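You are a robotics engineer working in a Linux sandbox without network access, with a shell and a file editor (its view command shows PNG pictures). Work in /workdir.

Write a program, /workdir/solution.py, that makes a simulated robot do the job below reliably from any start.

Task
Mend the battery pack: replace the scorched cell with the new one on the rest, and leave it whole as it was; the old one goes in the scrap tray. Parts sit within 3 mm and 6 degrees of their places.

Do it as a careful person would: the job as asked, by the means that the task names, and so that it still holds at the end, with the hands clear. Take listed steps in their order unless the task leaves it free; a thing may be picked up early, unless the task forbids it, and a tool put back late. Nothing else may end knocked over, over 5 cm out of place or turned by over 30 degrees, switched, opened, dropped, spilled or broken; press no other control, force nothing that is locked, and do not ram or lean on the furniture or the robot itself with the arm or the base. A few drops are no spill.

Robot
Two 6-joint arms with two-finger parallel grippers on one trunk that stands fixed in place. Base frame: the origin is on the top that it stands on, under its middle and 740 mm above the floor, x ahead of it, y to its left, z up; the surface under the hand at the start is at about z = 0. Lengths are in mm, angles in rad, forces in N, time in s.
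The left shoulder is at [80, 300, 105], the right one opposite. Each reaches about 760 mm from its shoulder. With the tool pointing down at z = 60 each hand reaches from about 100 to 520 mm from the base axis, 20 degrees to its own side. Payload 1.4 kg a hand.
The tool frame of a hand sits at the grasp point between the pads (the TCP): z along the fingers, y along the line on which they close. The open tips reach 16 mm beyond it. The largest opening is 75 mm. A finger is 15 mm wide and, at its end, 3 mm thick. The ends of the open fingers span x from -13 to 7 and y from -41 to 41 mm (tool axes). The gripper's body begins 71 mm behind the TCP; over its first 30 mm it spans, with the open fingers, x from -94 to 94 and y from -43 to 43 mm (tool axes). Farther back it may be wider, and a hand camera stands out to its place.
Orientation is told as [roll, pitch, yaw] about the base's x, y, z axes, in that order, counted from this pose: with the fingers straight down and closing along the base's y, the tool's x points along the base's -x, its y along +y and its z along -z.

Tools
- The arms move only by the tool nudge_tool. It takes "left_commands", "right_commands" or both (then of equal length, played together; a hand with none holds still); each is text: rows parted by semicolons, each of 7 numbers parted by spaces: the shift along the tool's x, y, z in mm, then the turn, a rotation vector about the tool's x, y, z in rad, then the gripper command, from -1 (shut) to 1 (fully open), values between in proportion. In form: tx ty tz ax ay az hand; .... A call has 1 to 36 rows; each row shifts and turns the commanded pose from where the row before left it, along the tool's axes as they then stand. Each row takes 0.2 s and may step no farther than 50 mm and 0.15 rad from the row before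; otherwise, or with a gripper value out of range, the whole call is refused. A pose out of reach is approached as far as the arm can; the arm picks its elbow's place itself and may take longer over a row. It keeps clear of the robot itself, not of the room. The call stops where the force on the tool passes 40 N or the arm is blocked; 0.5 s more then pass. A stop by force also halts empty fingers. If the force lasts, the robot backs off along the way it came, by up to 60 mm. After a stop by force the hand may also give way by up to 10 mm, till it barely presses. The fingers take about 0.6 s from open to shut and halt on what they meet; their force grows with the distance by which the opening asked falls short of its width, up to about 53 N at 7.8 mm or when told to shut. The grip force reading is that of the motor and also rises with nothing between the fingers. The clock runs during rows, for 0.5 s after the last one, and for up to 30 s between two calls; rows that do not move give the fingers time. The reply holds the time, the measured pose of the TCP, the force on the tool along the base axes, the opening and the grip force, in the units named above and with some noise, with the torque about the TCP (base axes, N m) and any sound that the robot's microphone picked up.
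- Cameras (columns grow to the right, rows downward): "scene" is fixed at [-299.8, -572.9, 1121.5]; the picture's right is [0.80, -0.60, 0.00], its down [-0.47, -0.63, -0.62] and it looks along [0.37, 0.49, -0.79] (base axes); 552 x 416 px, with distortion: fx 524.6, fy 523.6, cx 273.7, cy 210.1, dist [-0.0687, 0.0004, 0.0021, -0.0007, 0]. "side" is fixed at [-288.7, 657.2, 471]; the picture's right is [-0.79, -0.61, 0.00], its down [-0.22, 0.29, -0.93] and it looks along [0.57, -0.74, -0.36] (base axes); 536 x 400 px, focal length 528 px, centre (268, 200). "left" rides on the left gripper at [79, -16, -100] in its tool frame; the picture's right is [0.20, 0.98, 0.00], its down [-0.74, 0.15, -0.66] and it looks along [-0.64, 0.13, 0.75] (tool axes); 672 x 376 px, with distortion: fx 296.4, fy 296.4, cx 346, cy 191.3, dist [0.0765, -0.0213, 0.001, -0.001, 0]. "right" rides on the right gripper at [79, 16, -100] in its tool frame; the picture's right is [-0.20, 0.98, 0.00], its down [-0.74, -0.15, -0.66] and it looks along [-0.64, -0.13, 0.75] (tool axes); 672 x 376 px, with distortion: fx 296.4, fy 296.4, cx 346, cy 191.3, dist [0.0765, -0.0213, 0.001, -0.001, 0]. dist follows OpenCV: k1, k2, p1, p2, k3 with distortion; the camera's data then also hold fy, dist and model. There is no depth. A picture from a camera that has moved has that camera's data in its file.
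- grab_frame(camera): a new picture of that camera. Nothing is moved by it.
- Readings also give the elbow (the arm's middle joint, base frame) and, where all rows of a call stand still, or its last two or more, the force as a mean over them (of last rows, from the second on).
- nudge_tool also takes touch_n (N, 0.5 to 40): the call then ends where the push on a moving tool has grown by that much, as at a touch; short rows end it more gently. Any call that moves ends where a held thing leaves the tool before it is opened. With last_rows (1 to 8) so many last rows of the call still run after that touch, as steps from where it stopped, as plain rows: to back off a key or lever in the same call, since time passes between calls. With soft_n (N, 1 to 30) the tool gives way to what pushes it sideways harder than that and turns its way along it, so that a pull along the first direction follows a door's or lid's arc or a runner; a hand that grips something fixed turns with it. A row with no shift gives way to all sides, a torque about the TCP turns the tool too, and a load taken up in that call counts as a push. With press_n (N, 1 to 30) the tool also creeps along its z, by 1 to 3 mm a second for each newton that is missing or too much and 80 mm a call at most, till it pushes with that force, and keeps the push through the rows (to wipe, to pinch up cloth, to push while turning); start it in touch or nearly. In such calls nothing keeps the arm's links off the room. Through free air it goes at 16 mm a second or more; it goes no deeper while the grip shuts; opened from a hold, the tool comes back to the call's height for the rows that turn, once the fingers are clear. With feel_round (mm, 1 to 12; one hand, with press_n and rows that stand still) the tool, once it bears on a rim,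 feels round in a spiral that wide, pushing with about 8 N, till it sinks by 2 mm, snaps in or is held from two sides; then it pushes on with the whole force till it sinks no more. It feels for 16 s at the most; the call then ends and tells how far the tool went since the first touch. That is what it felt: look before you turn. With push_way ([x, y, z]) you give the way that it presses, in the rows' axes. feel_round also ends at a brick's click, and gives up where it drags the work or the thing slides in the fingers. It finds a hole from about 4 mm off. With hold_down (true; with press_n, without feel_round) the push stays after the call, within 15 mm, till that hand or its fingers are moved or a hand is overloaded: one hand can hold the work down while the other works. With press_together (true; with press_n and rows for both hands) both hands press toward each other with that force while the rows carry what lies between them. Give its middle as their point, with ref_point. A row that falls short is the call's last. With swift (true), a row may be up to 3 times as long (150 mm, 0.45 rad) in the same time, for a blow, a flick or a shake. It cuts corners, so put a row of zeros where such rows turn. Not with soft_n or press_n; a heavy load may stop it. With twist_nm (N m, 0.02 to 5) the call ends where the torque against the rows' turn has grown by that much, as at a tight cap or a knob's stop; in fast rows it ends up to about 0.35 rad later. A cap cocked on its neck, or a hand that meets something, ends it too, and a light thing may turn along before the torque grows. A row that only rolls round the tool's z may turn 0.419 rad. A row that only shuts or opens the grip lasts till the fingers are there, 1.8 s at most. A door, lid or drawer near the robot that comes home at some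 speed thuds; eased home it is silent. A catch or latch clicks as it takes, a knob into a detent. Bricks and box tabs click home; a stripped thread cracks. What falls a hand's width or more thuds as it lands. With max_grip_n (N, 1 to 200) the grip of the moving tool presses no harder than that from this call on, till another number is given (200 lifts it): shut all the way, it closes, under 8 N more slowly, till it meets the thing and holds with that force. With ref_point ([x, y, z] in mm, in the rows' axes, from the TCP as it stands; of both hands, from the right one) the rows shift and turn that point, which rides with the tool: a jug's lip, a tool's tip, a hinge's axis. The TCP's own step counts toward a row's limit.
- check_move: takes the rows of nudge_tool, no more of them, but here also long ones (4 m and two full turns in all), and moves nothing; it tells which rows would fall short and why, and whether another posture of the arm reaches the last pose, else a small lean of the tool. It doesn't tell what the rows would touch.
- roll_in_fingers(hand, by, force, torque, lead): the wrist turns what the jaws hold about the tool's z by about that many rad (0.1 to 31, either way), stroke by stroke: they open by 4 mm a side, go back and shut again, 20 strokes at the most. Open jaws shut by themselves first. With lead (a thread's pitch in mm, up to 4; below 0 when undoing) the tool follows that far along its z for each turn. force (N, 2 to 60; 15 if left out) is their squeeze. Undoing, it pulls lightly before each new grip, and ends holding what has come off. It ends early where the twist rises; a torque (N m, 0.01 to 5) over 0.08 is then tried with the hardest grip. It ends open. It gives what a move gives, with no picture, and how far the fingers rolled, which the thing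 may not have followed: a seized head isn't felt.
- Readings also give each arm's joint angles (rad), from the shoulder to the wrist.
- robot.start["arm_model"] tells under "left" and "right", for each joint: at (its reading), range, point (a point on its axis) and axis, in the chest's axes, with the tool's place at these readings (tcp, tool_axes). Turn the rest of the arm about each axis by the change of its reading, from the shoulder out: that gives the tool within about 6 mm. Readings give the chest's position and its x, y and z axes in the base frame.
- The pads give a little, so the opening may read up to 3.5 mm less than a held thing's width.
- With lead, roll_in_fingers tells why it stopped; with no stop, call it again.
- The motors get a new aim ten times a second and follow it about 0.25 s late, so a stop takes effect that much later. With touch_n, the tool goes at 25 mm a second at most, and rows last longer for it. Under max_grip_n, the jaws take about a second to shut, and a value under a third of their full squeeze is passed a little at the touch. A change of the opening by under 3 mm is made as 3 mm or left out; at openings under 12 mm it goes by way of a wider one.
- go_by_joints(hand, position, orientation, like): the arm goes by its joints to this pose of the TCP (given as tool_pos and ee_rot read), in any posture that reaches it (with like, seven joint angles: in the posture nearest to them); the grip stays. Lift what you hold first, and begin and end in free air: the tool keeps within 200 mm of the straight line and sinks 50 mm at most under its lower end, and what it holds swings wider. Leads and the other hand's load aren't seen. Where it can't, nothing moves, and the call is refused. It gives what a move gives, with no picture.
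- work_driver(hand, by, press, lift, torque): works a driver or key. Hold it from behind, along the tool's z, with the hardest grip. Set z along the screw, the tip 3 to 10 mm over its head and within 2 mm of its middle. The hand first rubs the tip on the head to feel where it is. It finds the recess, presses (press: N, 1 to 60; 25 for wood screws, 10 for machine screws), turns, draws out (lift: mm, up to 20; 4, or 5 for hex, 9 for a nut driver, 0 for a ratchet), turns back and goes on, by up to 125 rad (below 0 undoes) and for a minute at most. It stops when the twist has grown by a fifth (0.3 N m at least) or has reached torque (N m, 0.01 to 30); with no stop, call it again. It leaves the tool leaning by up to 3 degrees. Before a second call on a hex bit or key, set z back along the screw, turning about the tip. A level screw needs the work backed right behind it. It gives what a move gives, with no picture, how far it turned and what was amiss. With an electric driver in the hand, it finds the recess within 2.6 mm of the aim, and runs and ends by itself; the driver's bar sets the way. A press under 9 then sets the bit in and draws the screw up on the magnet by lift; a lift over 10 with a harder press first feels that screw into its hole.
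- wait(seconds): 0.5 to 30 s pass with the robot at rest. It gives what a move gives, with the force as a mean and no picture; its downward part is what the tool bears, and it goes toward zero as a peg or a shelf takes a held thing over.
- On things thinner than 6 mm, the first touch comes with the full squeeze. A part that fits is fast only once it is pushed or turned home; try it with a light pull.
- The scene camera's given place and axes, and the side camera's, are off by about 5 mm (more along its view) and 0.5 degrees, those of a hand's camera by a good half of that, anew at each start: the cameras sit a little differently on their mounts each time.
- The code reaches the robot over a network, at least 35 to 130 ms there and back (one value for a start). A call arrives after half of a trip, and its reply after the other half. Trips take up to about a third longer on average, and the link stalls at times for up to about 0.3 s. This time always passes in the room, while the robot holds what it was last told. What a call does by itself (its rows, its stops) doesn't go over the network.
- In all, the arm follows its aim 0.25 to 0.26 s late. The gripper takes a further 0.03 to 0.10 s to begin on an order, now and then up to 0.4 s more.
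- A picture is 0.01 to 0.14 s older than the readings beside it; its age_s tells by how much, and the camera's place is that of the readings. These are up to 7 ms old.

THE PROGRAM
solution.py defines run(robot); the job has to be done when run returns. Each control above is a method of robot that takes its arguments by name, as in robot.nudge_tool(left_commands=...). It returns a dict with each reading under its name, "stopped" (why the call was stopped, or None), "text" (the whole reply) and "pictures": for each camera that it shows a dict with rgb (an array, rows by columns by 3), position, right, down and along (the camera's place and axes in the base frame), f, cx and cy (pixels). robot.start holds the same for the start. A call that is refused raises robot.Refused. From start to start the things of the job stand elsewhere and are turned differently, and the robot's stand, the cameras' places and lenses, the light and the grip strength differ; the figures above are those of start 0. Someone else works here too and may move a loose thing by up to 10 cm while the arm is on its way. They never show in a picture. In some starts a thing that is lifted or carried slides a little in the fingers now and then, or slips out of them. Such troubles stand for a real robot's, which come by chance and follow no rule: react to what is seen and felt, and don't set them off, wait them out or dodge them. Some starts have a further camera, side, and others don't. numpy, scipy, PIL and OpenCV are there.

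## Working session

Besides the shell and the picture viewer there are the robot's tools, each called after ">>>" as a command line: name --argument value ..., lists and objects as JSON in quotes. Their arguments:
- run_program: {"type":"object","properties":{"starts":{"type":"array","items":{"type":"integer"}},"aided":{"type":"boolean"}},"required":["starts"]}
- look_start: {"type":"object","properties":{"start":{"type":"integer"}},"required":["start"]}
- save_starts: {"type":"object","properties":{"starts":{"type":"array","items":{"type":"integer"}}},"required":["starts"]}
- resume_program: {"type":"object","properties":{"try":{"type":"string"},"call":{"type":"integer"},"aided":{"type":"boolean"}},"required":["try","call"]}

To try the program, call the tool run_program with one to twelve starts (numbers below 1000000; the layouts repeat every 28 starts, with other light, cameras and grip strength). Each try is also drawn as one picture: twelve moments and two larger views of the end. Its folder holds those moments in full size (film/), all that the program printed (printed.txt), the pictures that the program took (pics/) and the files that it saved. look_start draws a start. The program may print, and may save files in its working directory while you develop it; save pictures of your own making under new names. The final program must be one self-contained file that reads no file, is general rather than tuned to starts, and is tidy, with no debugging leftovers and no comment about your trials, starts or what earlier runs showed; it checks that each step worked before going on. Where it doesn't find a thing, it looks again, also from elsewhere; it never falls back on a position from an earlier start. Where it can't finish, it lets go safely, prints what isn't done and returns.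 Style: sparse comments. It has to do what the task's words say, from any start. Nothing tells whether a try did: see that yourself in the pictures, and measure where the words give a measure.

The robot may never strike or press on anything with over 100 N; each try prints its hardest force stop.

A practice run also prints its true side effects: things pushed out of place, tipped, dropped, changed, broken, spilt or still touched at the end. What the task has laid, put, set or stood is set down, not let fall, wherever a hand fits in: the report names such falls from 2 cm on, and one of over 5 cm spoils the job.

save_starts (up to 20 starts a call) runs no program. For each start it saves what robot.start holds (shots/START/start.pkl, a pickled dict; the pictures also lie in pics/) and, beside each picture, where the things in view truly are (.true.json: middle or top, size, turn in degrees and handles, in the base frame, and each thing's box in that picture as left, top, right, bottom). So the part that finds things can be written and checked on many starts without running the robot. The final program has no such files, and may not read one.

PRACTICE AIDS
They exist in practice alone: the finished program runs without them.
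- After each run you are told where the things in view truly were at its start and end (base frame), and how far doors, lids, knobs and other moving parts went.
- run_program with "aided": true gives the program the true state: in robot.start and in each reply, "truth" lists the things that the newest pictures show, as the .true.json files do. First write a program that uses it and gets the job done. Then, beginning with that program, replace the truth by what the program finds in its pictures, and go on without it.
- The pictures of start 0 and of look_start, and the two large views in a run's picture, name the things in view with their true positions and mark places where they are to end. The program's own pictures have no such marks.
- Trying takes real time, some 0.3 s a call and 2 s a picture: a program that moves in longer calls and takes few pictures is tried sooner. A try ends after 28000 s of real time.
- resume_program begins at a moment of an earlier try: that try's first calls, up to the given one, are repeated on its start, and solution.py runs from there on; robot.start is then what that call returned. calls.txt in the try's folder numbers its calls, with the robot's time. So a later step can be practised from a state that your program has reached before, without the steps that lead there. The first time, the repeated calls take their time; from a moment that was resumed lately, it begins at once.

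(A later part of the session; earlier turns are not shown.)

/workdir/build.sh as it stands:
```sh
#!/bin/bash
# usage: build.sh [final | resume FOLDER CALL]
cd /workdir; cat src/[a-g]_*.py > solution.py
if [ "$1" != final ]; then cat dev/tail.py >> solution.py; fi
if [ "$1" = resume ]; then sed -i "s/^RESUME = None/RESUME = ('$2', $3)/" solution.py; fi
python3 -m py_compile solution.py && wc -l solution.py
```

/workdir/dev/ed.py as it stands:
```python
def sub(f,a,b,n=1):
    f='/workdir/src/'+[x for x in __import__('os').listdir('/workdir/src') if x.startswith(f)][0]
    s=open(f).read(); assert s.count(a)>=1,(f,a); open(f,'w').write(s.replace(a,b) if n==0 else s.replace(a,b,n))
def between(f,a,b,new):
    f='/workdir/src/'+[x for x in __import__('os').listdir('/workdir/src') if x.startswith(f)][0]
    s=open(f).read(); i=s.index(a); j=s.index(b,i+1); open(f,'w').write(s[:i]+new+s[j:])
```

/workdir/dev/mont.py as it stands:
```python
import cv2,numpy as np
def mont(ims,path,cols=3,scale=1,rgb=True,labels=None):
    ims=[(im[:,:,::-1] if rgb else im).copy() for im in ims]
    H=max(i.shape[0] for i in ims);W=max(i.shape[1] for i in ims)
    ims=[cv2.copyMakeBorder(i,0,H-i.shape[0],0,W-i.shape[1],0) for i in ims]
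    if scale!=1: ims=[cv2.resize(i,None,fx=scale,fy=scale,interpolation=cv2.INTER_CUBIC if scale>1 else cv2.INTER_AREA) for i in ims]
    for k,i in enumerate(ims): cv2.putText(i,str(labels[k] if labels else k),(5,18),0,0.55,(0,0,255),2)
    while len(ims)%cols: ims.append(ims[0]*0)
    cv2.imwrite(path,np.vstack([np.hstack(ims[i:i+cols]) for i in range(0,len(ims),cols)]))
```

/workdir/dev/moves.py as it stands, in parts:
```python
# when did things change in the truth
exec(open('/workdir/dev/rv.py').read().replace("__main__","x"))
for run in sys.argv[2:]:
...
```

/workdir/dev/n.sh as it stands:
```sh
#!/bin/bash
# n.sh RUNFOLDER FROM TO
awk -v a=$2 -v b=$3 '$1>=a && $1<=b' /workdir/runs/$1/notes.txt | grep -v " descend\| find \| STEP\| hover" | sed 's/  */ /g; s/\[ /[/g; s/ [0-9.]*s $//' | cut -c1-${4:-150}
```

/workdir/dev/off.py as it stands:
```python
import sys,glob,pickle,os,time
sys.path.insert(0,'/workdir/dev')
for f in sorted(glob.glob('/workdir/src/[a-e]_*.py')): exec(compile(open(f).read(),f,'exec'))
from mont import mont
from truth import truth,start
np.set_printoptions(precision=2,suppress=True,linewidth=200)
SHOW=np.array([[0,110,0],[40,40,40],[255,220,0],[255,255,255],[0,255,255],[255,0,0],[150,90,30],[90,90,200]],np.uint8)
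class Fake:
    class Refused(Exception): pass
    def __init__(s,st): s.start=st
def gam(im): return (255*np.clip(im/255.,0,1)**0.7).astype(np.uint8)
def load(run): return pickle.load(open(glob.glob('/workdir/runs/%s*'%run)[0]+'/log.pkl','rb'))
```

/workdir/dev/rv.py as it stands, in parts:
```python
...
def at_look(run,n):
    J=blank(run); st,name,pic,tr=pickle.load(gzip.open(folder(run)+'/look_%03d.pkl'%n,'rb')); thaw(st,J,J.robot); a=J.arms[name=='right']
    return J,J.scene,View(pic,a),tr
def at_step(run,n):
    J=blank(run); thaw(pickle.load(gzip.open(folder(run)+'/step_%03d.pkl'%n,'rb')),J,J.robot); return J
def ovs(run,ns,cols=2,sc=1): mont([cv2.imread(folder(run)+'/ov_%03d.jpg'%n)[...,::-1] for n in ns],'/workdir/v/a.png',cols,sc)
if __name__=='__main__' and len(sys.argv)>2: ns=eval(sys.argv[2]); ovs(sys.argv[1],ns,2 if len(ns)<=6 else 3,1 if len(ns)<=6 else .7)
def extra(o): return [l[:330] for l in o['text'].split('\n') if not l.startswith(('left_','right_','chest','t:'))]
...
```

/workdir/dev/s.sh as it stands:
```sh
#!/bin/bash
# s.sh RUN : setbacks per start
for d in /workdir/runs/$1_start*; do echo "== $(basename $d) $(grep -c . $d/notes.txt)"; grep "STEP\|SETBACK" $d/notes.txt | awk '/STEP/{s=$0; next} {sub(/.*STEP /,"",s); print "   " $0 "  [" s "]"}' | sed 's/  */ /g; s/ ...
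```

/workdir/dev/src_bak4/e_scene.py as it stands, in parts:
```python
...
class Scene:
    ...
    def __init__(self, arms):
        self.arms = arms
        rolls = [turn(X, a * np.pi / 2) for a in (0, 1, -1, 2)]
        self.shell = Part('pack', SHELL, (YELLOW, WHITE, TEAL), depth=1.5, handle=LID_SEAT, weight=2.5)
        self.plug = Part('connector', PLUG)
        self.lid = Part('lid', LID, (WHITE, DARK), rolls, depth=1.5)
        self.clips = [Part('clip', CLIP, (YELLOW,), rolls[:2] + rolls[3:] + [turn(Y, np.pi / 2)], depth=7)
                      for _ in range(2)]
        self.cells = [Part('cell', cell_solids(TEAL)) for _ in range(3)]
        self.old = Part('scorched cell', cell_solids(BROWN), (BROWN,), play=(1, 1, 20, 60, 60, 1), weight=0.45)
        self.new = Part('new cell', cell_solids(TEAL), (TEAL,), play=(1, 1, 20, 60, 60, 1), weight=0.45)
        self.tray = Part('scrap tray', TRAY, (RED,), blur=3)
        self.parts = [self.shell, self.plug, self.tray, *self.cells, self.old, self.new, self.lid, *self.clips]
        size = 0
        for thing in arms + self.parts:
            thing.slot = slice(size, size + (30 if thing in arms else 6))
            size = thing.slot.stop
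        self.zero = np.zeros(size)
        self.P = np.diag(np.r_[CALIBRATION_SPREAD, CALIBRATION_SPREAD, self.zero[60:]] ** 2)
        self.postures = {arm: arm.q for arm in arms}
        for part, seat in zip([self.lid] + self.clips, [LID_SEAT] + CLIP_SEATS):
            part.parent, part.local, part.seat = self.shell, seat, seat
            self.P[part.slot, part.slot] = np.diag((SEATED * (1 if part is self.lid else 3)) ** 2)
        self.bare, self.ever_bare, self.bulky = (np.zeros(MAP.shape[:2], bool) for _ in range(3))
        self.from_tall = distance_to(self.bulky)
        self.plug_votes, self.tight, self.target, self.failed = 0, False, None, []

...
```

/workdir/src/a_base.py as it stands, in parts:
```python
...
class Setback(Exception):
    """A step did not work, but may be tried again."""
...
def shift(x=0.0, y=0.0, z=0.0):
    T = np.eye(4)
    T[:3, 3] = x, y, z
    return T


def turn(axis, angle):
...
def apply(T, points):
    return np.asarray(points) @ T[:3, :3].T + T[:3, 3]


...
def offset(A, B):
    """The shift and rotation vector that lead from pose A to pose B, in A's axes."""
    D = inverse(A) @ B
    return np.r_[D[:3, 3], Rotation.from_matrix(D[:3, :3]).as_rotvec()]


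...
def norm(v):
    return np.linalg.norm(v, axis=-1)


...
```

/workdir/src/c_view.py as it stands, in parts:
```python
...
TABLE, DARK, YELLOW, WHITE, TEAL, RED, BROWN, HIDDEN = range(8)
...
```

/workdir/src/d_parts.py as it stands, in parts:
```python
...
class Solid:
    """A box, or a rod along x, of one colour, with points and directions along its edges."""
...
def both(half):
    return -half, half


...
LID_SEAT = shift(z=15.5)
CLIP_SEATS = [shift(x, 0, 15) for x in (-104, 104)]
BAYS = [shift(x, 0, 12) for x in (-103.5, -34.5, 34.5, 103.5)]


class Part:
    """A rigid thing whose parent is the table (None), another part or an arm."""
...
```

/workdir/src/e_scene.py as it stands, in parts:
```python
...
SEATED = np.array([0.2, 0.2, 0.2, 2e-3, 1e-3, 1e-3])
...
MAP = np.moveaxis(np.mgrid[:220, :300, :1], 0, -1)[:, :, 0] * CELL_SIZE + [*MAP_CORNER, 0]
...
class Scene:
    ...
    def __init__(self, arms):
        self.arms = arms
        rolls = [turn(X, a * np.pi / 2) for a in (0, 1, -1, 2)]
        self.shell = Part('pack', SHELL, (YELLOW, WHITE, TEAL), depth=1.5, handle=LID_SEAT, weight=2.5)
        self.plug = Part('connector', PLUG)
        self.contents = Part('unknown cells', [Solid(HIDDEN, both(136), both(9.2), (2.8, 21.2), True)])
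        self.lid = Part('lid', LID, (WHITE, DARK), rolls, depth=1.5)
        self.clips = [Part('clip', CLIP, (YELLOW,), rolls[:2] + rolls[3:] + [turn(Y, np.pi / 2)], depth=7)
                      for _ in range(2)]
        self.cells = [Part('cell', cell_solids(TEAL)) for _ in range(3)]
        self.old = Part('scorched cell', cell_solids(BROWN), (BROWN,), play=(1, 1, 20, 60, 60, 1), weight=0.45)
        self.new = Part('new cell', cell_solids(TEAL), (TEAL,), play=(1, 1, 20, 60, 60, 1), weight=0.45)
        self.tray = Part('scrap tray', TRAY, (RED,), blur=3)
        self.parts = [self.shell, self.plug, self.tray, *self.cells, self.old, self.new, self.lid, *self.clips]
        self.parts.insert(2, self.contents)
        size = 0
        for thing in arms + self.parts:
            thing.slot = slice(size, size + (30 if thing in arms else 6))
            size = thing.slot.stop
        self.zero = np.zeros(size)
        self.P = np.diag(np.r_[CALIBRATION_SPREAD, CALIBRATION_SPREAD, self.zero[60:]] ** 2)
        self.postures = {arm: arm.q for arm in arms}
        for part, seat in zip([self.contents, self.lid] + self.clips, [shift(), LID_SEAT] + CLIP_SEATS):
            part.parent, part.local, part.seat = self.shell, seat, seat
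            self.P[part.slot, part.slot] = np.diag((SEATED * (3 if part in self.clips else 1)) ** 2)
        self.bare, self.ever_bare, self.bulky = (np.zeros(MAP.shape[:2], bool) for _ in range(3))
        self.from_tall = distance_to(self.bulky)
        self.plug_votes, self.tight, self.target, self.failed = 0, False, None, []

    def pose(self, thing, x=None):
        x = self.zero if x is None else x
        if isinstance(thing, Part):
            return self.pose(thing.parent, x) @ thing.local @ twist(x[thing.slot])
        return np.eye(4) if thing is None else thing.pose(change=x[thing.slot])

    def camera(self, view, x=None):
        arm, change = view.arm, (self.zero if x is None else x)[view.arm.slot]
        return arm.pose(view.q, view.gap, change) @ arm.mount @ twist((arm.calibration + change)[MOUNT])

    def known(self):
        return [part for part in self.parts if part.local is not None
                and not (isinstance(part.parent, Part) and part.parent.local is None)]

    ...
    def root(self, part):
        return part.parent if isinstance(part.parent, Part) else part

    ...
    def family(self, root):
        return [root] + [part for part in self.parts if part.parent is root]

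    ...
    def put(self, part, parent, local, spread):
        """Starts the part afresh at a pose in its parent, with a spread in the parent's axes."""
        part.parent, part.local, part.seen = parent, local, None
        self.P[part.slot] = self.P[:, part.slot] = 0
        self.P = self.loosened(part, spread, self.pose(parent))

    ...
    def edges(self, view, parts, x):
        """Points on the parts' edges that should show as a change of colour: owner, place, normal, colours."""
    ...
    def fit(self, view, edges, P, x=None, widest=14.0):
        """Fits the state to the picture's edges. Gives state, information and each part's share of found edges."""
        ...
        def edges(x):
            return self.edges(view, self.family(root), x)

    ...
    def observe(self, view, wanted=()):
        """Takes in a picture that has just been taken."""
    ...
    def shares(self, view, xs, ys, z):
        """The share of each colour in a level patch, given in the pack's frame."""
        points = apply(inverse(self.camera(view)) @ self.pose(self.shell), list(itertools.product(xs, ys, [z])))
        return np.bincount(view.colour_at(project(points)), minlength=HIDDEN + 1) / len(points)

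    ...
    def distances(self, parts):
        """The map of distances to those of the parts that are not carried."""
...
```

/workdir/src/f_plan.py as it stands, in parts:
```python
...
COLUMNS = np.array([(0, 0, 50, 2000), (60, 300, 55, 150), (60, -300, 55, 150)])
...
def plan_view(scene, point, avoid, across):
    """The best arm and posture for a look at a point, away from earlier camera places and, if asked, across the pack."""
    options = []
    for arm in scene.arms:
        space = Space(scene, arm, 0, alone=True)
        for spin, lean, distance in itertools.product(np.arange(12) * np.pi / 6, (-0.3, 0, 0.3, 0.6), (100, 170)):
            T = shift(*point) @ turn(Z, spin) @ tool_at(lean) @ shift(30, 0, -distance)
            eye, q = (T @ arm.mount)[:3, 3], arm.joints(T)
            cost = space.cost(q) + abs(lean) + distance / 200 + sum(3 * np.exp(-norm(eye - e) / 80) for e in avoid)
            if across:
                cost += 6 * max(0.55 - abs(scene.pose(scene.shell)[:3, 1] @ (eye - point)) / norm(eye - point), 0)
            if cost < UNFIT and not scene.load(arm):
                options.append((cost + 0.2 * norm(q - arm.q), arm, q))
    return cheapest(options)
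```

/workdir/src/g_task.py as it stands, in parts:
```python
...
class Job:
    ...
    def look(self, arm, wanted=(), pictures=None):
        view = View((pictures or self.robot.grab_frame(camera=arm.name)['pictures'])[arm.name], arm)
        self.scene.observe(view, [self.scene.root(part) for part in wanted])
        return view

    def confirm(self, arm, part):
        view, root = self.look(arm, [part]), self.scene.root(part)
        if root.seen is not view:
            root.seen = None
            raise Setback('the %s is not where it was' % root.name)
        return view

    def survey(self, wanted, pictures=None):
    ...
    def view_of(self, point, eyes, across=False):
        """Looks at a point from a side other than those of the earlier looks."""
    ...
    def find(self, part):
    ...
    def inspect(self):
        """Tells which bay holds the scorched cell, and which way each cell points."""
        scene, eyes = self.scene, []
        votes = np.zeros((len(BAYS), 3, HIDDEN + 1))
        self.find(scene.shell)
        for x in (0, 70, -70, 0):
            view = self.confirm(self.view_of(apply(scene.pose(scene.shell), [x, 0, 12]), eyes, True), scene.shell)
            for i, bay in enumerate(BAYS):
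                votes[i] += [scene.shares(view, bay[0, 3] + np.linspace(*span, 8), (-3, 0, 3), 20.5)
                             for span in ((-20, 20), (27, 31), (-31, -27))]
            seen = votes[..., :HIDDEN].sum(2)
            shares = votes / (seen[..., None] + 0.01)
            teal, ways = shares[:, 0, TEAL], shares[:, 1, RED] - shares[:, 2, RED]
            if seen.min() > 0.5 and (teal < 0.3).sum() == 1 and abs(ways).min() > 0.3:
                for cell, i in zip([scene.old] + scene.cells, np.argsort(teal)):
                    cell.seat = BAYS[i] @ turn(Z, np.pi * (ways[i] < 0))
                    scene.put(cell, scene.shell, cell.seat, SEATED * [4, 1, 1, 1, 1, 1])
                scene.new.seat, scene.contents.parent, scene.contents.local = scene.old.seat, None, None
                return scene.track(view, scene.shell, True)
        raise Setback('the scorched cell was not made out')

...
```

```bash
cd /workdir; cat > /tmp/e.py <<'E'
exec(open('/workdir/dev/ed.py').read())
sub('e', "self.parts = [self.shell, self.plug, self.tray, *self.cells, self.old, self.new, self.lid, *self.clips]\n        self.parts.insert(2, self.contents)",
"self.parts = [self.shell, self.plug, self.contents, self.tray, *self.cells, self.old, self.new, self.lid,\n                      *self.clips]")
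sub('f', '''"""The best arm and posture for a look at a point, away from earlier camera places and, if asked, across the pack."""''', '''"""The best arm and posture for a look at a point: not from the places to avoid, and maybe across the pack."""''')
E
python3 /tmp/e.py; ./build.sh; timeout 500 python3 dev/p2.py "[5,21]" 2>&1 | cut -c1-900
```

```text
1967 solution.py
The pack is mended.
5 49s cpu, 251s moving pac:l(+8) >155,-110|112 pressl(-0,+0) @-27 -32N cli:r(-40) 29N >255,-330|90 pressr(-27,-9) @12 -35N cli:l(+8) 35N >235,190|112 lid:r(-16) >315,-250|112 pressr(-27,-10) @13 -35N sco:l(-8) 35N >218,37|-158 new:l(-8,+17) lid:r(-16) cli:r(+0) cli:l(+0) pac:l(+8) >377,233|-178
Could not put in the new cell this time: the new cell is out of reach.
Could not put in the new cell this time: there is no place to look from.
Could not put in the new cell this time: there is no place to look from.
Could not put in the new cell this time: there is no place to look from.
Could not put in the new cell this time: there is no place to look from.
Could not put in the new cell this time: there is no place to look from.
Could not put in the new cell this time: there is no place to look from.
Could not put in the new cell this time: there is no place to look from.
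Not done: put in the new cell, and all that follows.
21 40s cpu, 127s moving pac:l(+8) >215,-10|45 pressl(+27,-10) @-25 -35N cli:r(-24) 35N >195,-170|-0 pressr(-18,-7) @24 -35N cli:l(+24) 29N >375,170|68 lid:l(+0) >215,170|45 @-20 cel:l(-40) -35N sco:r(+24) 35N >350,-98|155
```

>>> run_program --starts '[5,6,7,10,11,12,13,21]' --aided true

```text
start 5: the program ran to its end; ended at 545 s after 288 calls; force stops 1, the hardest at 48 N; side effects: none; picture: runs/035_start5/film.png
truly, at the start (base frame, mm): battery shell middle [377.0, 227.0, 8.0], turned -178.0 degrees; cell middle [561.0, 416.0, 9.0], turned -73.0 degrees; battery lid middle [377.0, 233.0, 15.0], turned -178.0 degrees; lid clip middle [481.0, 236.0, 15.0], turned -178.0 degrees; lid clip middle [273.0, 230.0, 15.0], turned -178.0 degrees; scrap tray top [218.0, 37.0, 4.0], turned -98.0 degrees; rest middle [516.0, 346.0, 7.0], turned -135.0 degrees; leaflet middle [509.0, 11.0, 133.0], turned -133.0 degrees; scrap tray middle [218.0, 37.0, 14.0], turned -98.0 degrees; orange keycap middle [674.0, 559.0, 12.0], turned -135.0 degrees; red keycap middle [633.0, 600.0, 12.0], turned -135.0 degrees
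truly, at the end (base frame, mm): battery shell middle [352.0, 166.0, 8.0], turned 82.0 degrees; cell middle [561.0, 416.0, 9.0], turned -73.0 degrees; battery lid middle [359.0, 165.0, 15.0], turned 82.0 degrees; lid clip middle [344.0, 62.0, 15.0], turned 82.0 degrees; lid clip middle [374.0, 268.0, 15.0], turned 82.0 degrees; scrap tray top [218.0, 37.0, 4.0], turned -98.0 degrees
Could not take off a clip this time: the clip sits too tight.
Could not take off a clip this time: the clip sits too tight.
Could not take off a clip this time: the clip sits too tight.
Could not take off a clip this time: the clip sits too tight.
Could not take off a clip this time: the clip sits too tight.
Could not take off a clip this time: the clip sits too tight.
Could not take off a clip this time: the clip sits too tight.
Could not take off a clip this time: the clip sits too tight.
Not done: take off a clip, and all that follows.

start 6: the program ran to its end; ended at 574 s after 292 calls; force stops 0; side effects: none; picture: runs/035_start6/film.png
truly, at the start (base frame, mm): battery shell middle [250.0, -195.0, 8.0], turned -87.0 degrees; cell middle [236.0, 154.0, 9.0], turned -81.0 degrees; battery lid middle [243.0, -195.0, 15.0], turned -87.0 degrees; lid clip middle [237.0, -91.0, 15.0], turned -87.0 degrees; lid clip middle [249.0, -299.0, 15.0], turned -87.0 degrees; scrap tray top [369.0, -66.0, 4.0], turned 4.0 degrees; rest middle [320.0, 210.0, 7.0], turned -90.0 degrees; orange keycap middle [281.0, 472.0, 12.0], turned -90.0 degrees; scrap tray middle [369.0, -66.0, 14.0], turned 4.0 degrees; switch plate middle [400.0, 530.0, 16.0], turned -90.0 degrees; keycap board middle [315.0, 530.0, 7.0], turned -90.0 degrees; leaflet middle [591.0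, -34.0, 133.0], turned -89.0 degrees
truly, at the end (base frame, mm): battery shell middle [247.0, -193.0, 8.0], turned -86.0 degrees; cell middle [243.0, -228.0, 12.0], turned -86.0 degrees; battery lid middle [241.0, -193.0, 15.0], turned -86.0 degrees; lid clip middle [234.0, -90.0, 15.0], turned -86.0 degrees; lid clip middle [247.0, -297.0, 15.0], turned -86.0 degrees; scorched cell middle [371.0, -64.0, 13.0], turned 155.0 degrees
The pack is mended.

start 7: the program ran to its end; ended at 569 s after 292 calls; force stops 0; side effects: none; picture: runs/035_start7/film.png
truly, at the start (base frame, mm): battery shell middle [374.0, 198.0, 8.0], turned -173.0 degrees; cell middle [617.0, 374.0, 9.0], turned -77.0 degrees; battery lid middle [374.0, 204.0, 15.0], turned -173.0 degrees; lid clip middle [477.0, 216.0, 15.0], turned -173.0 degrees; lid clip middle [270.0, 192.0, 15.0], turned -173.0 degrees; scrap tray top [152.0, 39.0, 4.0], turned 167.0 degrees; rest middle [516.0, 346.0, 7.0], turned -135.0 degrees; leaflet middle [533.0, -3.0, 133.0], turned -138.0 degrees; scrap tray middle [152.0, 39.0, 14.0], turned 167.0 degrees; red keycap middle [633.0, 600.0, 12.0], turned -135.0 degrees
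truly, at the end (base frame, mm): battery shell middle [373.0, 197.0, 8.0], turned -174.0 degrees; cell middle [338.0, 199.0, 13.0], turned -174.0 degrees; battery lid middle [372.0, 203.0, 15.0], turned -174.0 degrees; lid clip middle [475.0, 214.0, 15.0], turned -174.0 degrees; lid clip middle [269.0, 193.0, 15.0], turned -174.0 degrees; scorched cell middle [152.0, 36.0, 13.0], turned 47.0 degrees; scrap tray top [151.0, 39.0, 4.0], turned 167.0 degrees
Could not put on the lid this time: the lid has moved.
The pack is mended.

start 10: the program ran to its end; ended at 545 s after 214 calls; force stops 0; side effects: none; picture: runs/035_start10/film.png
truly, at the start (base frame, mm): battery shell middle [308.0, -137.0, 8.0], turned -119.0 degrees; cell middle [324.0, 131.0, 9.0], turned -133.0 degrees; battery lid middle [302.0, -134.0, 15.0], turned -119.0 degrees; lid clip middle [352.0, -43.0, 15.0], turned -119.0 degrees; lid clip middle [252.0, -225.0, 15.0], turned -119.0 degrees; scrap tray top [325.0, -386.0, 4.0], turned -90.0 degrees; scrap tray middle [325.0, -386.0, 14.0], turned -90.0 degrees; orange keycap middle [331.0, 422.0, 12.0], turned -90.0 degrees; thumb nut middle [390.0, 480.0, 12.0], turned 0.0 degrees; switch plate middle [450.0, 480.0, 16.0], turned -90.0 degrees; keycap board middle [365.0, 480.0, 7.0], turned -90.0 degrees; purple keycap middle [331.0, 480.0, 12.0], turned -90.0 degrees; leaflet middle [584.0, -147.0, 133.0], turned -81.0 degrees; rest middle [226.0, 154.0, 7.0], turned -124.0 degrees; keypad case middle [350.0, 720.0, 15.0], turned -90.0 degrees
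truly, at the end (base frame, mm): battery shell middle [183.0, 4.0, 8.0], turned 135.0 degrees; cell middle [261.0, -64.0, 12.0], turned 135.0 degrees; cell middle [212.0, -15.0, 12.0], turned 135.0 degrees; cell middle [324.0, 131.0, 9.0], turned -133.0 degrees; cell middle [114.0, 82.0, 12.0], turned 135.0 degrees; battery lid middle [208.0, -151.0, 9.0], turned 135.0 degrees; lid clip middle [348.0, -170.0, 13.0], turned 90.0 degrees; lid clip middle [270.0, 269.0, 13.0], turned 135.0 degrees; scorched cell middle [163.0, 33.0, 12.0], turned 135.0 degrees; scrap tray top [325.0, -386.0, 4.0], turned -90.0 degrees
Could not find the scorched cell this time: the pack is not where it was.
Could not find the scorched cell this time: the pack is not where it was.
Could not find the scorched cell this time: the pack is not where it was.
Could not find the scorched cell this time: the pack is not where it was.
Could not find the scorched cell this time: the pack is not where it was.
Could not find the scorched cell this time: the pack is not where it was.
Could not find the scorched cell this time: the pack is not where it was.
Could not find the scorched cell this time: the pack is not where it was.
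Not done: find the scorched cell, and all that follows.

start 11: the program ran to its end; ended at 603 s after 320 calls; force stops 0; side effects: none; picture: runs/035_start11/film.png
truly, at the start (base frame, mm): battery shell middle [415.0, 174.0, 8.0], turned -66.0 degrees; cell middle [189.0, 244.0, 9.0], turned 92.0 degrees; battery lid middle [409.0, 172.0, 15.0], turned -66.0 degrees; lid clip middle [366.0, 266.0, 15.0], turned -66.0 degrees; lid clip middle [452.0, 77.0, 15.0], turned -66.0 degrees; scrap tray top [454.0, -89.0, 4.0], turned -103.0 degrees; rest middle [370.0, 460.0, 7.0], turned -90.0 degrees; leaflet middle [629.0, 238.0, 133.0], turned -90.0 degrees; scrap tray middle [454.0, -89.0, 14.0], turned -103.0 degrees; orange keycap middle [331.0, 722.0, 12.0], turned -90.0 degrees
truly, at the end (base frame, mm): battery shell middle [415.0, 175.0, 8.0], turned -66.0 degrees; cell middle [423.0, 141.0, 12.0], turned -66.0 degrees; battery lid middle [409.0, 171.0, 15.0], turned -66.0 degrees; lid clip middle [367.0, 267.0, 15.0], turned -66.0 degrees; lid clip middle [452.0, 77.0, 15.0], turned -66.0 degrees; scorched cell middle [457.0, -89.0, 13.0], turned -73.0 degrees; scrap tray top [456.0, -88.0, 4.0], turned -103.0 degrees
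Could not put in the new cell this time: the pack is not where it was.
Could not put the pack back this time: the left hand lost its load.
The pack is mended.

start 12: the program ran to its end; ended at 688 s after 398 calls; force stops 0; side effects: none; picture: runs/035_start12/film.png
truly, at the start (base frame, mm): battery shell middle [417.0, -17.0, 8.0], turned -119.0 degrees; cell middle [518.0, 329.0, 9.0], turned -139.0 degrees; battery lid middle [411.0, -14.0, 15.0], turned -119.0 degrees; lid clip middle [462.0, 77.0, 15.0], turned -119.0 degrees; lid clip middle [361.0, -105.0, 15.0], turned -119.0 degrees; scrap tray top [388.0, -283.0, 4.0], turned -65.0 degrees; scrap tray middle [388.0, -283.0, 14.0], turned -65.0 degrees; rest middle [370.0, 260.0, 7.0], turned -90.0 degrees; switch plate middle [450.0, 580.0, 16.0], turned -90.0 degrees; keycap board middle [365.0, 580.0, 7.0], turned -90.0 degrees; leaflet middle [635.0, -27.0, 133.0], turned -92.0 degrees
truly, at the end (base frame, mm): battery shell middle [416.0, -17.0, 8.0], turned -119.0 degrees; battery lid middle [410.0, -13.0, 15.0], turned -119.0 degrees; lid clip middle [461.0, 77.0, 15.0], turned 61.0 degrees; lid clip middle [359.0, -104.0, 15.0], turned -119.0 degrees; scorched cell middle [389.0, -278.0, 13.0], turned -95.0 degrees; scrap tray top [388.0, -283.0, 4.0], turned -65.0 degrees; rest middle [370.0, 260.0, 7.0], turned -90.0 degrees; scrap tray middle [388.0, -283.0, 14.0], turned -65.0 degrees
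Could not put in the new cell this time: the pack is not where it was.
Could not put on the lid this time: the lid did not go on.
Could not put on a clip this time: a clip did not snap home.
The pack is mended.

start 13: the program ran to its end; ended at 577 s after 308 calls; force stops 0; side effects: none; picture: runs/035_start13/film.png
truly, at the start (base frame, mm): battery shell middle [373.0, 203.0, 8.0], turned -170.0 degrees; cell middle [440.0, 405.0, 9.0], turned -48.0 degrees; battery lid middle [372.0, 209.0, 15.0], turned -170.0 degrees; lid clip middle [475.0, 227.0, 15.0], turned -170.0 degrees; lid clip middle [270.0, 192.0, 15.0], turned -170.0 degrees; scrap tray top [152.0, 71.0, 4.0], turned -87.0 degrees; rest middle [516.0, 346.0, 7.0], turned -135.0 degrees; leaflet middle [520.0, 2.0, 133.0], turned -140.0 degrees; scrap tray middle [152.0, 71.0, 14.0], turned -87.0 degrees; orange keycap middle [674.0, 559.0, 12.0], turned -135.0 degrees; red keycap middle [633.0, 600.0, 12.0], turned -135.0 degrees
truly, at the end (base frame, mm): battery shell middle [370.0, 203.0, 8.0], turned -170.0 degrees; cell middle [336.0, 204.0, 12.0], turned -170.0 degrees; battery lid middle [369.0, 209.0, 15.0], turned -171.0 degrees; lid clip middle [472.0, 226.0, 15.0], turned -170.0 degrees; lid clip middle [267.0, 192.0, 15.0], turned -170.0 degrees; scorched cell middle [152.0, 72.0, 13.0], turned -57.0 degrees; scrap tray top [152.0, 71.0, 4.0], turned -87.0 degrees
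Could not put on the lid this time: the lid has moved.
The pack is mended.

start 21: the program ran to its end; ended at 648 s after 318 calls; force stops 0; side effects: none; picture: runs/035_start21/film.png
truly, at the start (base frame, mm): battery shell middle [376.0, 57.0, 8.0], turned 174.0 degrees; cell middle [653.0, -138.0, 9.0], turned -141.0 degrees; battery lid middle [377.0, 64.0, 15.0], turned 174.0 degrees; lid clip middle [480.0, 52.0, 15.0], turned 174.0 degrees; lid clip middle [274.0, 75.0, 15.0], turned 174.0 degrees; scrap tray top [350.0, -98.0, 4.0], turned 155.0 degrees; leaflet middle [558.0, -295.0, 133.0], turned 179.0 degrees; scrap tray middle [350.0, -98.0, 14.0], turned 155.0 degrees
truly, at the end (base frame, mm): battery shell middle [377.0, 58.0, 8.0], turned 174.0 degrees; cell middle [343.0, 68.0, 12.0], turned 174.0 degrees; battery lid middle [378.0, 64.0, 15.0], turned 174.0 degrees; lid clip middle [481.0, 53.0, 15.0], turned 174.0 degrees; lid clip middle [275.0, 76.0, 15.0], turned 174.0 degrees; scorched cell middle [352.0, -106.0, 13.0], turned -175.0 degrees; scrap tray top [350.0, -100.0, 4.0], turned 156.0 degrees
The pack is mended.
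```

```bash
cd /workdir; dev/s.sh 035 3; grep -n "inspect" runs/035_start10/notes.txt | head -2; awk '/inspect/{f=1} f' runs/035_start10/notes.txt | grep "look\|find" | head -14 | cut -c1-170
```

```text
== 035_start10 203
 129 301.1 the pack is not where it was [find the scorched cell]
 141 334.2 the pack is not where it was [find the scorched cell]
 153 368.1 the pack is not where it was [find the scorched cell]
16 19 
== 035_start11 324
 164 369.9 the pack is not where it was [put in the new cell]
 291 559.4 the left hand lost its load [put the pack back]
19 23 -21 -28 
== 035_start12 376
 190 388.2 the pack is not where it was [put in the new cell]
 230 451.5 the lid did not go on [put on the lid]
 323 572.7 a clip did not snap home [put on a clip]
23 16 -3 -21 -21 
== 035_start13 315
 62 167.8 the left arm came too near the rest of the robot [take off a clip]
 63 168.6 the left arm came too near the rest of the robot [take off a clip]
 188 397.5 the lid has moved [put on the lid]
23 19 -28 -28 
== 035_start21 312
19 16 -28 -21 
== 035_start5 278
 66 172.2 the clip sits too tight [take off a clip]
 99 225.1 the clip sits too tight [take off a clip]
 128 273.0 the clip sits too tight [take off a clip]

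== 035_start6 291
16 19 -21 -21 
== 035_start7 306
 197 413.3 the lid has moved [put on the lid]
16 19 -21 -28 
119:124 283.8 inspect
127:129 301.1 inspect
124 283.8 find pack
126 290.3   look r pack OK [ 0.6 -2.1  0.6] [-0.3 -0.   0.1] pack+conn 0.73; new  0.63; lid 1.00; clip 1.00 0.2s 
129 301.1   look l pack MISS [0.7 1.6 0.1] [ 0.2 -0.1 -0.1] scra 1.00; lid 0.82; clip 1.00 0.2s 
129 301.1 STEP find the scorched cell
129 301.1 find pack
131 303.4   look l pack MISS [ 0.1 -1.3  0.2] [-0.2  0.   0. ] scra 0.97; lid 0.76; clip 0.98 0.2s 
134 315.3   look r pack MISS [-0.7 -0.4 -0.2] [0.  0.2 0. ] clip 0.92; clip 0.85 0.2s 
136 318.6   look r pack OK [2.7 0.8 0.6] [-0.  -0.2  0.1] pack+conn 0.62; new  0.79; lid 1.00; clip 0.93 0.3s 
138 321.2   look r pack OK [-0.6 -0.7 -0. ] [-0.1  0.1  0. ] pack+conn 0.68; new  0.77; lid 1.00 0.2s 
141 334.2   look l pack MISS [-0.1  0.9  0.1] [ 0.1 -0.  -0.1] scra 1.00; lid 0.92; clip 1.00 0.2s 
141 334.2 STEP find the scorched cell
141 334.2 find pack
143 336.4   look l pack MISS [ 0.5 -1.   0.1] [-0.2 -0.  -0. ] scra 0.96; lid 0.78; clip 0.98 0.2s 
146 348.9   look r pack MISS [-1.3  1.  -0.2] [ 0.2  0.2 -0. ] clip 0.87; clip 0.85 0.3s 
```

```bash
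cd /workdir; python3 dev/rv.py 035_start10 "[126,129,131,134]"
```

```text
(no output)
```

View /workdir/v/a.png

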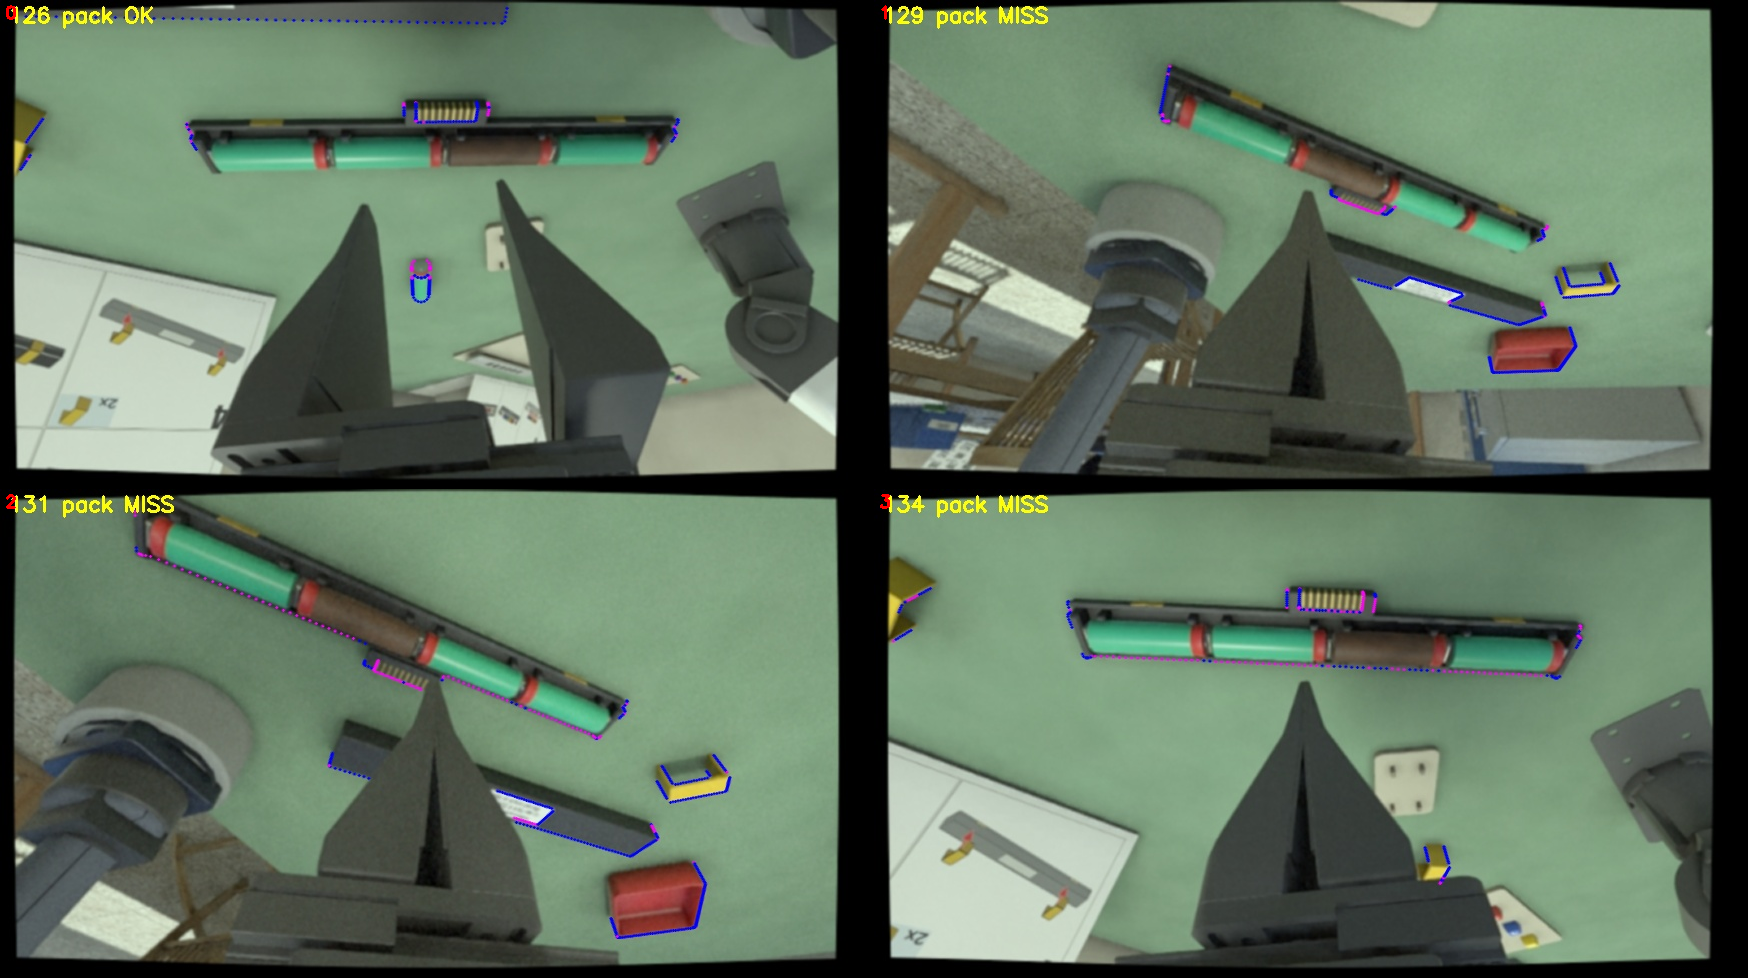

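```bash
cd /workdir; cat > /tmp/e.py <<'E'
exec(open('/workdir/dev/ed.py').read())
sub('d', "BAYS = [shift(x, 0, 12) for x in (-103.5, -34.5, 34.5, 103.5)]\n", """BAYS = [shift(x, 0, 12) for x in (-103.5, -34.5, 34.5, 103.5)]
CONTENTS = [Solid(HIDDEN, both(136), both(8.7), (3.3, 20.7), True)] + [
    Solid(TEAL, bay[0, 3] + both(26), both(8.8), (3.2, 20.8), True) for bay in BAYS]
""")
sub('d', "    return -half, half", "    return np.array([-half, half])")
sub('e', "Part('unknown cells', [Solid(HIDDEN, both(136), both(9.2), (2.8, 21.2), True)])", "Part('cells not yet told apart', CONTENTS)")
sub('e', "for part, seat in zip([self.contents, self.lid] + self.clips, [shift(), LID_SEAT] + CLIP_SEATS):", "for part, seat in zip([self.lid] + self.clips, [LID_SEAT] + CLIP_SEATS):")
between('g', "        scene, eyes = self.scene, []\n        votes", "            seen = votes", '''        scene, eyes = self.scene, []
        votes = np.zeros((len(BAYS), 3, HIDDEN + 1))
        scene.put(scene.contents, scene.shell, shift(), SEATED)
        self.find(scene.shell)
        for x in (0, 70, -70, 0):
            view = self.look(self.view_of(apply(scene.pose(scene.shell), [x, 0, 12]), eyes, True), [scene.shell])
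            facing = offset(scene.pose(scene.shell) @ BAYS[0], scene.camera(view))[1:3]
            y, z = 8.5 * facing / norm(facing)
            for i, bay in enumerate(BAYS):
                votes[i] += [scene.shares(view, bay[0, 3] + np.linspace(*span, 8), (y - 3, y, y + 3), 12 + z)
                             for span in ((-20, 20), (27, 31), (-31, -27))]
''')
sub('g', "        raise Setback('the scorched cell was not made out')", "        scene.shell.seen = None\n        raise Setback('the scorched cell was not made out')")
sub('g', "            raise Setback('the %s is not where it was' % root.name)\n        return view\n", "            raise Setback('the %s is not where it was' % root.name)\n")
E
python3 /tmp/e.py; cat > /tmp/t.py <<'E'
exec(open('/workdir/dev/rv.py').read().replace("__main__","x"))
run='035_start10'
for n in (126,129,131,134,136,138):
    J,S,v,tr=at_look(run,n); S.put(S.contents,S.shell,shift(),SEATED); S.shell.seen=None
    S.observe(v,[S.shell]); q=S.fit(v,lambda x:S.edges(v,S.family(S.shell),x),S.P)[2]
    facing=offset(S.pose(S.shell)@BAYS[0],S.camera(v))[1:3]; y,z=8.5*facing/norm(facing)
    votes=np.array([[S.shares(v,bay[0,3]+np.linspace(*span,8),(y-3,y,y+3),12+z) for span in ((-20,20),(27,31),(-31,-27))] for bay in BAYS])
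    seen=votes[...,:HIDDEN].sum(2); sh=votes/(seen[...,None]+.01)
    print(n,S.shell.seen is v,'%.2f'%q.get(None,0),'seen %.2f'%seen.min(),'teal',sh[:,0,TEAL],'ways',sh[:,1,RED]-sh[:,2,RED])
    # from scratch
    for d in (shift(60,40)@turn(Z,.2),shift(-30,-80)@turn(Z,-.3)):
        J,S,v,tr=at_look(run,n); S.put(S.contents,S.shell,shift(),SEATED); T=S.shell.local; S.shell.local=T@d; S.shell.seen=None; S.observe(v,[S.shell]); print('    moved:',S.shell.seen is v,offset(T,S.shell.local)[:3].round())
E
python3 /tmp/t.py
```

```text
126 True 0.70 seen 1.00 teal [0.99 0.99 0.   0.99] ways [0.87 0.91 0.78 0.74]
    moved: True [ 0. -1. -0.]
    moved: True [ 0. -1. -0.]
129 True 0.64 seen 1.00 teal [0.99 0.99 0.   0.95] ways [0.74 0.87 0.91 0.99]
    moved: True [ 0.  2. -0.]
    moved: True [ 0.  2. -0.]
131 True 0.58 seen 1.00 teal [0.99 0.74 0.   0.74] ways [0.99 0.99 0.99 0.91]
    moved: False [60. 40. -0.]
    moved: False [-30. -80.  -0.]
134 True 0.64 seen 1.00 teal [0.87 0.7  0.   0.99] ways [0.95 0.83 0.91 0.7 ]
    moved: False [60. 40.  0.]
    moved: False [-30. -80.   0.]
136 True 0.70 seen 0.00 teal [0.98 0.99 0.   0.95] ways [0.78 0.74 0.87 0.  ]
    moved: False [60. 40.  0.]
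    moved: True [ 2.  0. -0.]
138 True 0.69 seen 1.00 teal [0.78 0.99 0.   0.99] ways [0.7  0.7  0.7  0.25]
    moved: True [ 0. -1. -0.]
    moved: True [ 0. -1. -0.]
```

```bash
cd /workdir; dev/n.sh 035_start5 15 100 160 | grep -v "settle\|grip" | head -70
```

```text
 15 45.3 look r pack OK [20.6 28.3 32.9] [3.5 -1.1 -0.4] conn+lid+clip+clip 0.76 0.3s lid(-17,4,0|1)
 17 49.6 look r pack OK [-2.5 -4.5 -4.7] [-0.4 0.4 -0.2] conn+lid+clip+clip 0.71 0.2s lid(-16,3,0|0)
 19 56.5 look r pack MISS [0.2 0.8 0.7] [0.1 -0.1 0. ] 0.5s lid(-16,3,0|0)
 21 60.4 look r pack MISS [0.1 -0. -0. ] [0. 0. -0.] 0.1s lid(-16,3,0|0)
 24 70.7 look l pack OK [-0.9 1.5 1.6] [0.1 -0.1 -0. ] conn+lid+clip 0.95; new 0.86 0.2s lid(-17,3,1|0)
 24 70.7 pick pack . .
 24 70.7 close_on left pack T(-4,0,30|180,t8) 56
 26 102.3 look l pack OK [1.5 -0.2 0.5] [-0.3 0.1 0.2] conn+lid+clip 0.89 0.2s lid(-16,4,0|0)
 28 104.6 look l pack OK [0.3 -0.6 -1.1] [-0.2 -0. 0. ] conn+lid+clip 0.91 0.2s lid(-17,3,0|0)
 32 111.3 lay_down left . T(315,170,0|-90,t0)
 34 116.3 look l pack OK [0.6 0.5 -0.3] [-0.1 -0.1 -0. ] conn+lid+clip 0.79; scra 1.00 0.2s lid(-18,2,2|1)
 36 120.4 release left . T(315,171,-0|-90,t0) .
 39 123.9 look l pack OK [-0.4 -0.2 1.6] [0. 0.1 -0. ] conn+lid+clip 0.84; scra 1.00 0.3s lid(-18,0,1|1)
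 39 123.9 pull_out clip
 40 130.9 hold_down right lid T(-57,-2,24|-90,t29) 0
 42 136.5 look r pack OK [1.2 1.6 4.7] [-0.4 0.3 -0. ] conn+lid+clip+clip 0.91; new 0.85 0.3s lid(-17,1,1|1)
 44 139.3 look r pack OK [-0.8 1.4 0.2] [-0. 0.2 0.1] conn+lid+clip 0.89; new 0.85 0.3s lid(-17,1,1|1)
 51 148.5 push r -35 [315.1 224.9 34.6] F [2. 3. 18.] other z 417.3 [-0. -0. 3.]
 51 148.5 close_on left clip T(-3,-0,11|-0,t32) 62.9
 53 155.5 look l pack OK [-2.5 -1.6 0.3] [0. 0. 0.1] lid+clip 0.87 0.2s lid(-18,1,1|1)
 55 158.1 look l pack OK [0.5 0.3 -0.1] [0.1 -0.2 -0.1] lid+clip 0.90 0.1s lid(-18,1,1|0)
 59 164.0 push l 8 [314.9 278.4 28.6] F [-0. 0. -7.] other z 34.9 [1. 2. 18.]
 60 165.2 push l 12 [314.9 278. 29.4] F [-0. 0. -10.] other z 34.8 [2. 2. 17.]
 61 166.3 push l 16 [314.9 277.9 30. ] F [-2. 2. -14.] other z 34.8 [2. 2. 17.]
 62 167.5 push l 19 [314.8 277.5 30.6] F [-0. 2. -17.] other z 34.9 [1. 1. 18.]
 63 168.7 push l 23 [314.8 277.3 31.3] F [-1. 1. -19.] other z 35.0 [2. 1. 17.]
 64 169.8 push l 27 [315.1 276.9 32.3] F [-0. 1. -21.] other z 35.3 [1. 1. 18.]
 65 171.0 push l 31 [315.3 276.8 32.6] F [1. 3. -21.] other z 35.6 [1. 1. 18.]
 66 172.2 push l 35 [315.3 276.6 32.8] F [-0. 2. -21.] other z 35.7 [2. 0. 18.]
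 66 172.2 SETBACK the clip sits too tight
 66 172.2 recover
 66 172.2 withdraw
 71 180.5 pull_out clip
 72 189.1 hold_down right lid T(-20,-5,24|-111,t29) 0
 74 190.8 look r pack OK [4. -1.7 0.3] [-0.2 -0.2 0.1] conn+lid+clip+clip 0.89; new 0.86 0.3s lid(-18,1,1|0)
 76 192.7 look r pack OK [-0.9 0.2 1. ] [0.2 0.2 0. ] conn+lid+clip+clip 0.89; scra 1.00; new 0.81 0.2s lid(-16,3,1|0)
 78 195.2 look r pack OK [-0.1 -0.4 -0.9] [-0. -0. -0.] conn+lid+clip+clip 0.85; scra 0.62; new 0.78 0.2s lid(-16,3,1|0)
 85 203.8 push r -35 [311.1 188. 34.6] F [0. 0. 16.] other z 417.3 [-0. 1. 2.]
 85 203.8 close_on left clip T(-5,0,9|180,t24) 62.9
 87 209.4 look l pack OK [-1.1 -0.5 -1.7] [-0.1 0.4 -0. ] conn+lid+clip 0.82; scra 1.00 0.2s lid(-16,2,1|0)
 89 211.9 look l pack OK [0.5 0.4 -0.4] [0.1 -0.1 -0.1] conn+lid+clip+clip 0.77; scra 1.00 0.2s lid(-17,2,1|0)
 92 216.9 push l 8 [316.3 280.4 25.5] F [-0. 2. -5.] other z 34.4 [0. 1. 19.]
 93 218.1 push l 12 [316.8 280.4 25.9] F [-1. 1. -11.] other z 34.4 [1. 1. 16.]
 94 219.3 push l 16 [317.2 280.2 26.3] F [-2. 0. -14.] other z 34.4 [1. -0. 17.]
 95 220.4 push l 19 [317.6 280.2 26.7] F [-2. 1. -16.] other z 34.5 [1. 1. 18.]
 96 221.6 push l 23 [318.2 280.1 27.2] F [-2. 1. -16.] other z 34.5 [1. 0. 18.]
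 97 222.8 push l 27 [319. 280.1 28.2] F [-0. 1. -18.] other z 34.7 [2. 0. 18.]
 98 223.9 push l 31 [320.4 279.9 31. ] F [-1. 1. -20.] other z 35.5 [1. -0. 18.]
 99 225.1 push l 35 [324.4 280. 35.3] F [-1. 2. -20.] other z 37.8 [0. -1. 18.]
 99 225.1 SETBACK the clip sits too tight
 99 225.1 recover
 99 225.1 withdraw
```

```bash
cd /workdir; grep "hold_down\|close_on left clip\|close_on right clip\|SETBACK\| ! " runs/035_start5/notes.txt | sed 's/  */ /g' | cut -c1-90 | grep -v SETBACK; grep -B1 "SETBACK" runs/035_start5/notes.txt | grep push | sed 's/  */ /g; s/\[ /[/g' | cut -c1-120; cat > /tmp/t.py <<'E'
exec(open('/workdir/dev/rv.py').read().replace("__main__","x"))
J=at_step('035_start5',24); S=J.scene
im=np.zeros(MAP.shape[:2]+(3,),np.uint8); im[S.bare]=(70,120,70); im[S.from_tall<0]=(250,250,250); im[S.distances(S.known())<=0]=(200,50,50)
im=cv2.resize(im[::-1,::-1],None,fx=3,fy=3,interpolation=0)
for c in COLUMNS: cv2.circle(im,(int((750-c[1])/5*3),int((950-c[0])/5*3)),int(c[2]/5*3),(0,0,255),1)
cv2.imwrite('/workdir/v/a.png',im[...,::-1])
E
python3 /tmp/t.py
```

```text
 40 130.9 hold_down right lid T(-57,-2,24|-90,t29) 0
 51 148.5 close_on left clip T(-3,-0,11|-0,t32) 62.9
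 72 189.1 hold_down right lid T(-20,-5,24|-111,t29) 0
 85 203.8 close_on left clip T(-5,0,9|180,t24) 62.9
105 239.9 hold_down right lid T(6,-5,24|-111,t29) 0
113 249.9 close_on left clip T(1,-0,10|-0,t8) 62.9
134 288.7 hold_down right lid T(6,-5,24|-111,t29) 0
143 299.9 close_on left clip T(-3,0,9|180,t8) 62.9
164 336.2 hold_down right lid T(8,-0,14|-0,t24) 56
174 351.5 close_on left clip T(-7,0,9|180,t40) 62.9
200 393.3 hold_down right lid T(-20,-5,24|-111,t29) 0
208 408.0 close_on left clip T(-2,-0,11|-0,t24) 62.9
230 447.9 hold_down right lid T(6,-5,24|-111,t29) 0
238 457.8 close_on left clip T(-2,0,9|180,t0) 62.9
259 495.9 hold_down right lid T(6,-5,24|-111,t29) 0
266 504.8 close_on left clip T(1,-0,10|-0,t8) 62.9
282 528.5 ! nudge_tool stopped in row 1 (right hand): the force on the tool passed its lim
 66 172.2 push l 35 [315.3 276.6 32.8] F [-0. 2. -21.] other z 35.7 [2. 0. 18.]
 99 225.1 push l 35 [324.4 280. 35.3] F [-1. 2. -20.] other z 37.8 [0. -1. 18.]
128 273.0 push l 35 [330.8 272. 37.7] F [-1. 2. -19.] other z 37.4 [1. -1. 20.]
158 320.3 push l 35 [338.2 280.5 39.6] F [-1. -1. -20.] other z 38.4 [0. -2. 19.]
193 376.7 push l 35 [336.2 279. 36.6] F [1. 1. -22.] other z 23.7 [0. -0. 22.]
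224 432.1 push l 35 [339.7 271.3 39.6] F [-1. 3. -19.] other z 38.1 [1. -1. 18.]
253 480.2 push l 35 [350.1 276.2 41.2] F [-1. -2. -18.] other z 38.0 [-1. -0. 20.]
280 526.4 push l 35 [359.3 267.7 41. ] F [-1. 2. -20.] other z 39.7 [-0. -2. 20.]Traceback (most recent call last):
  File "/tmp/t.py", line 2, in <module>
    J=at_step('035_start5',24); S=J.scene
  File "<string>", line 18, in at_step
    binary_file = GzipFile(filename, gz_mode, compresslevel)
    fileobj = self.myfileobj = builtins.open(filename, mode or 'rb')
                               ~~~~~~~~~~~~~^^^^^^^^^^^^^^^^^^^^^^^^
FileNotFoundError: [Errno 2] No such file or directory: '/workdir/runs/035_start5/step_024.pkl'
```

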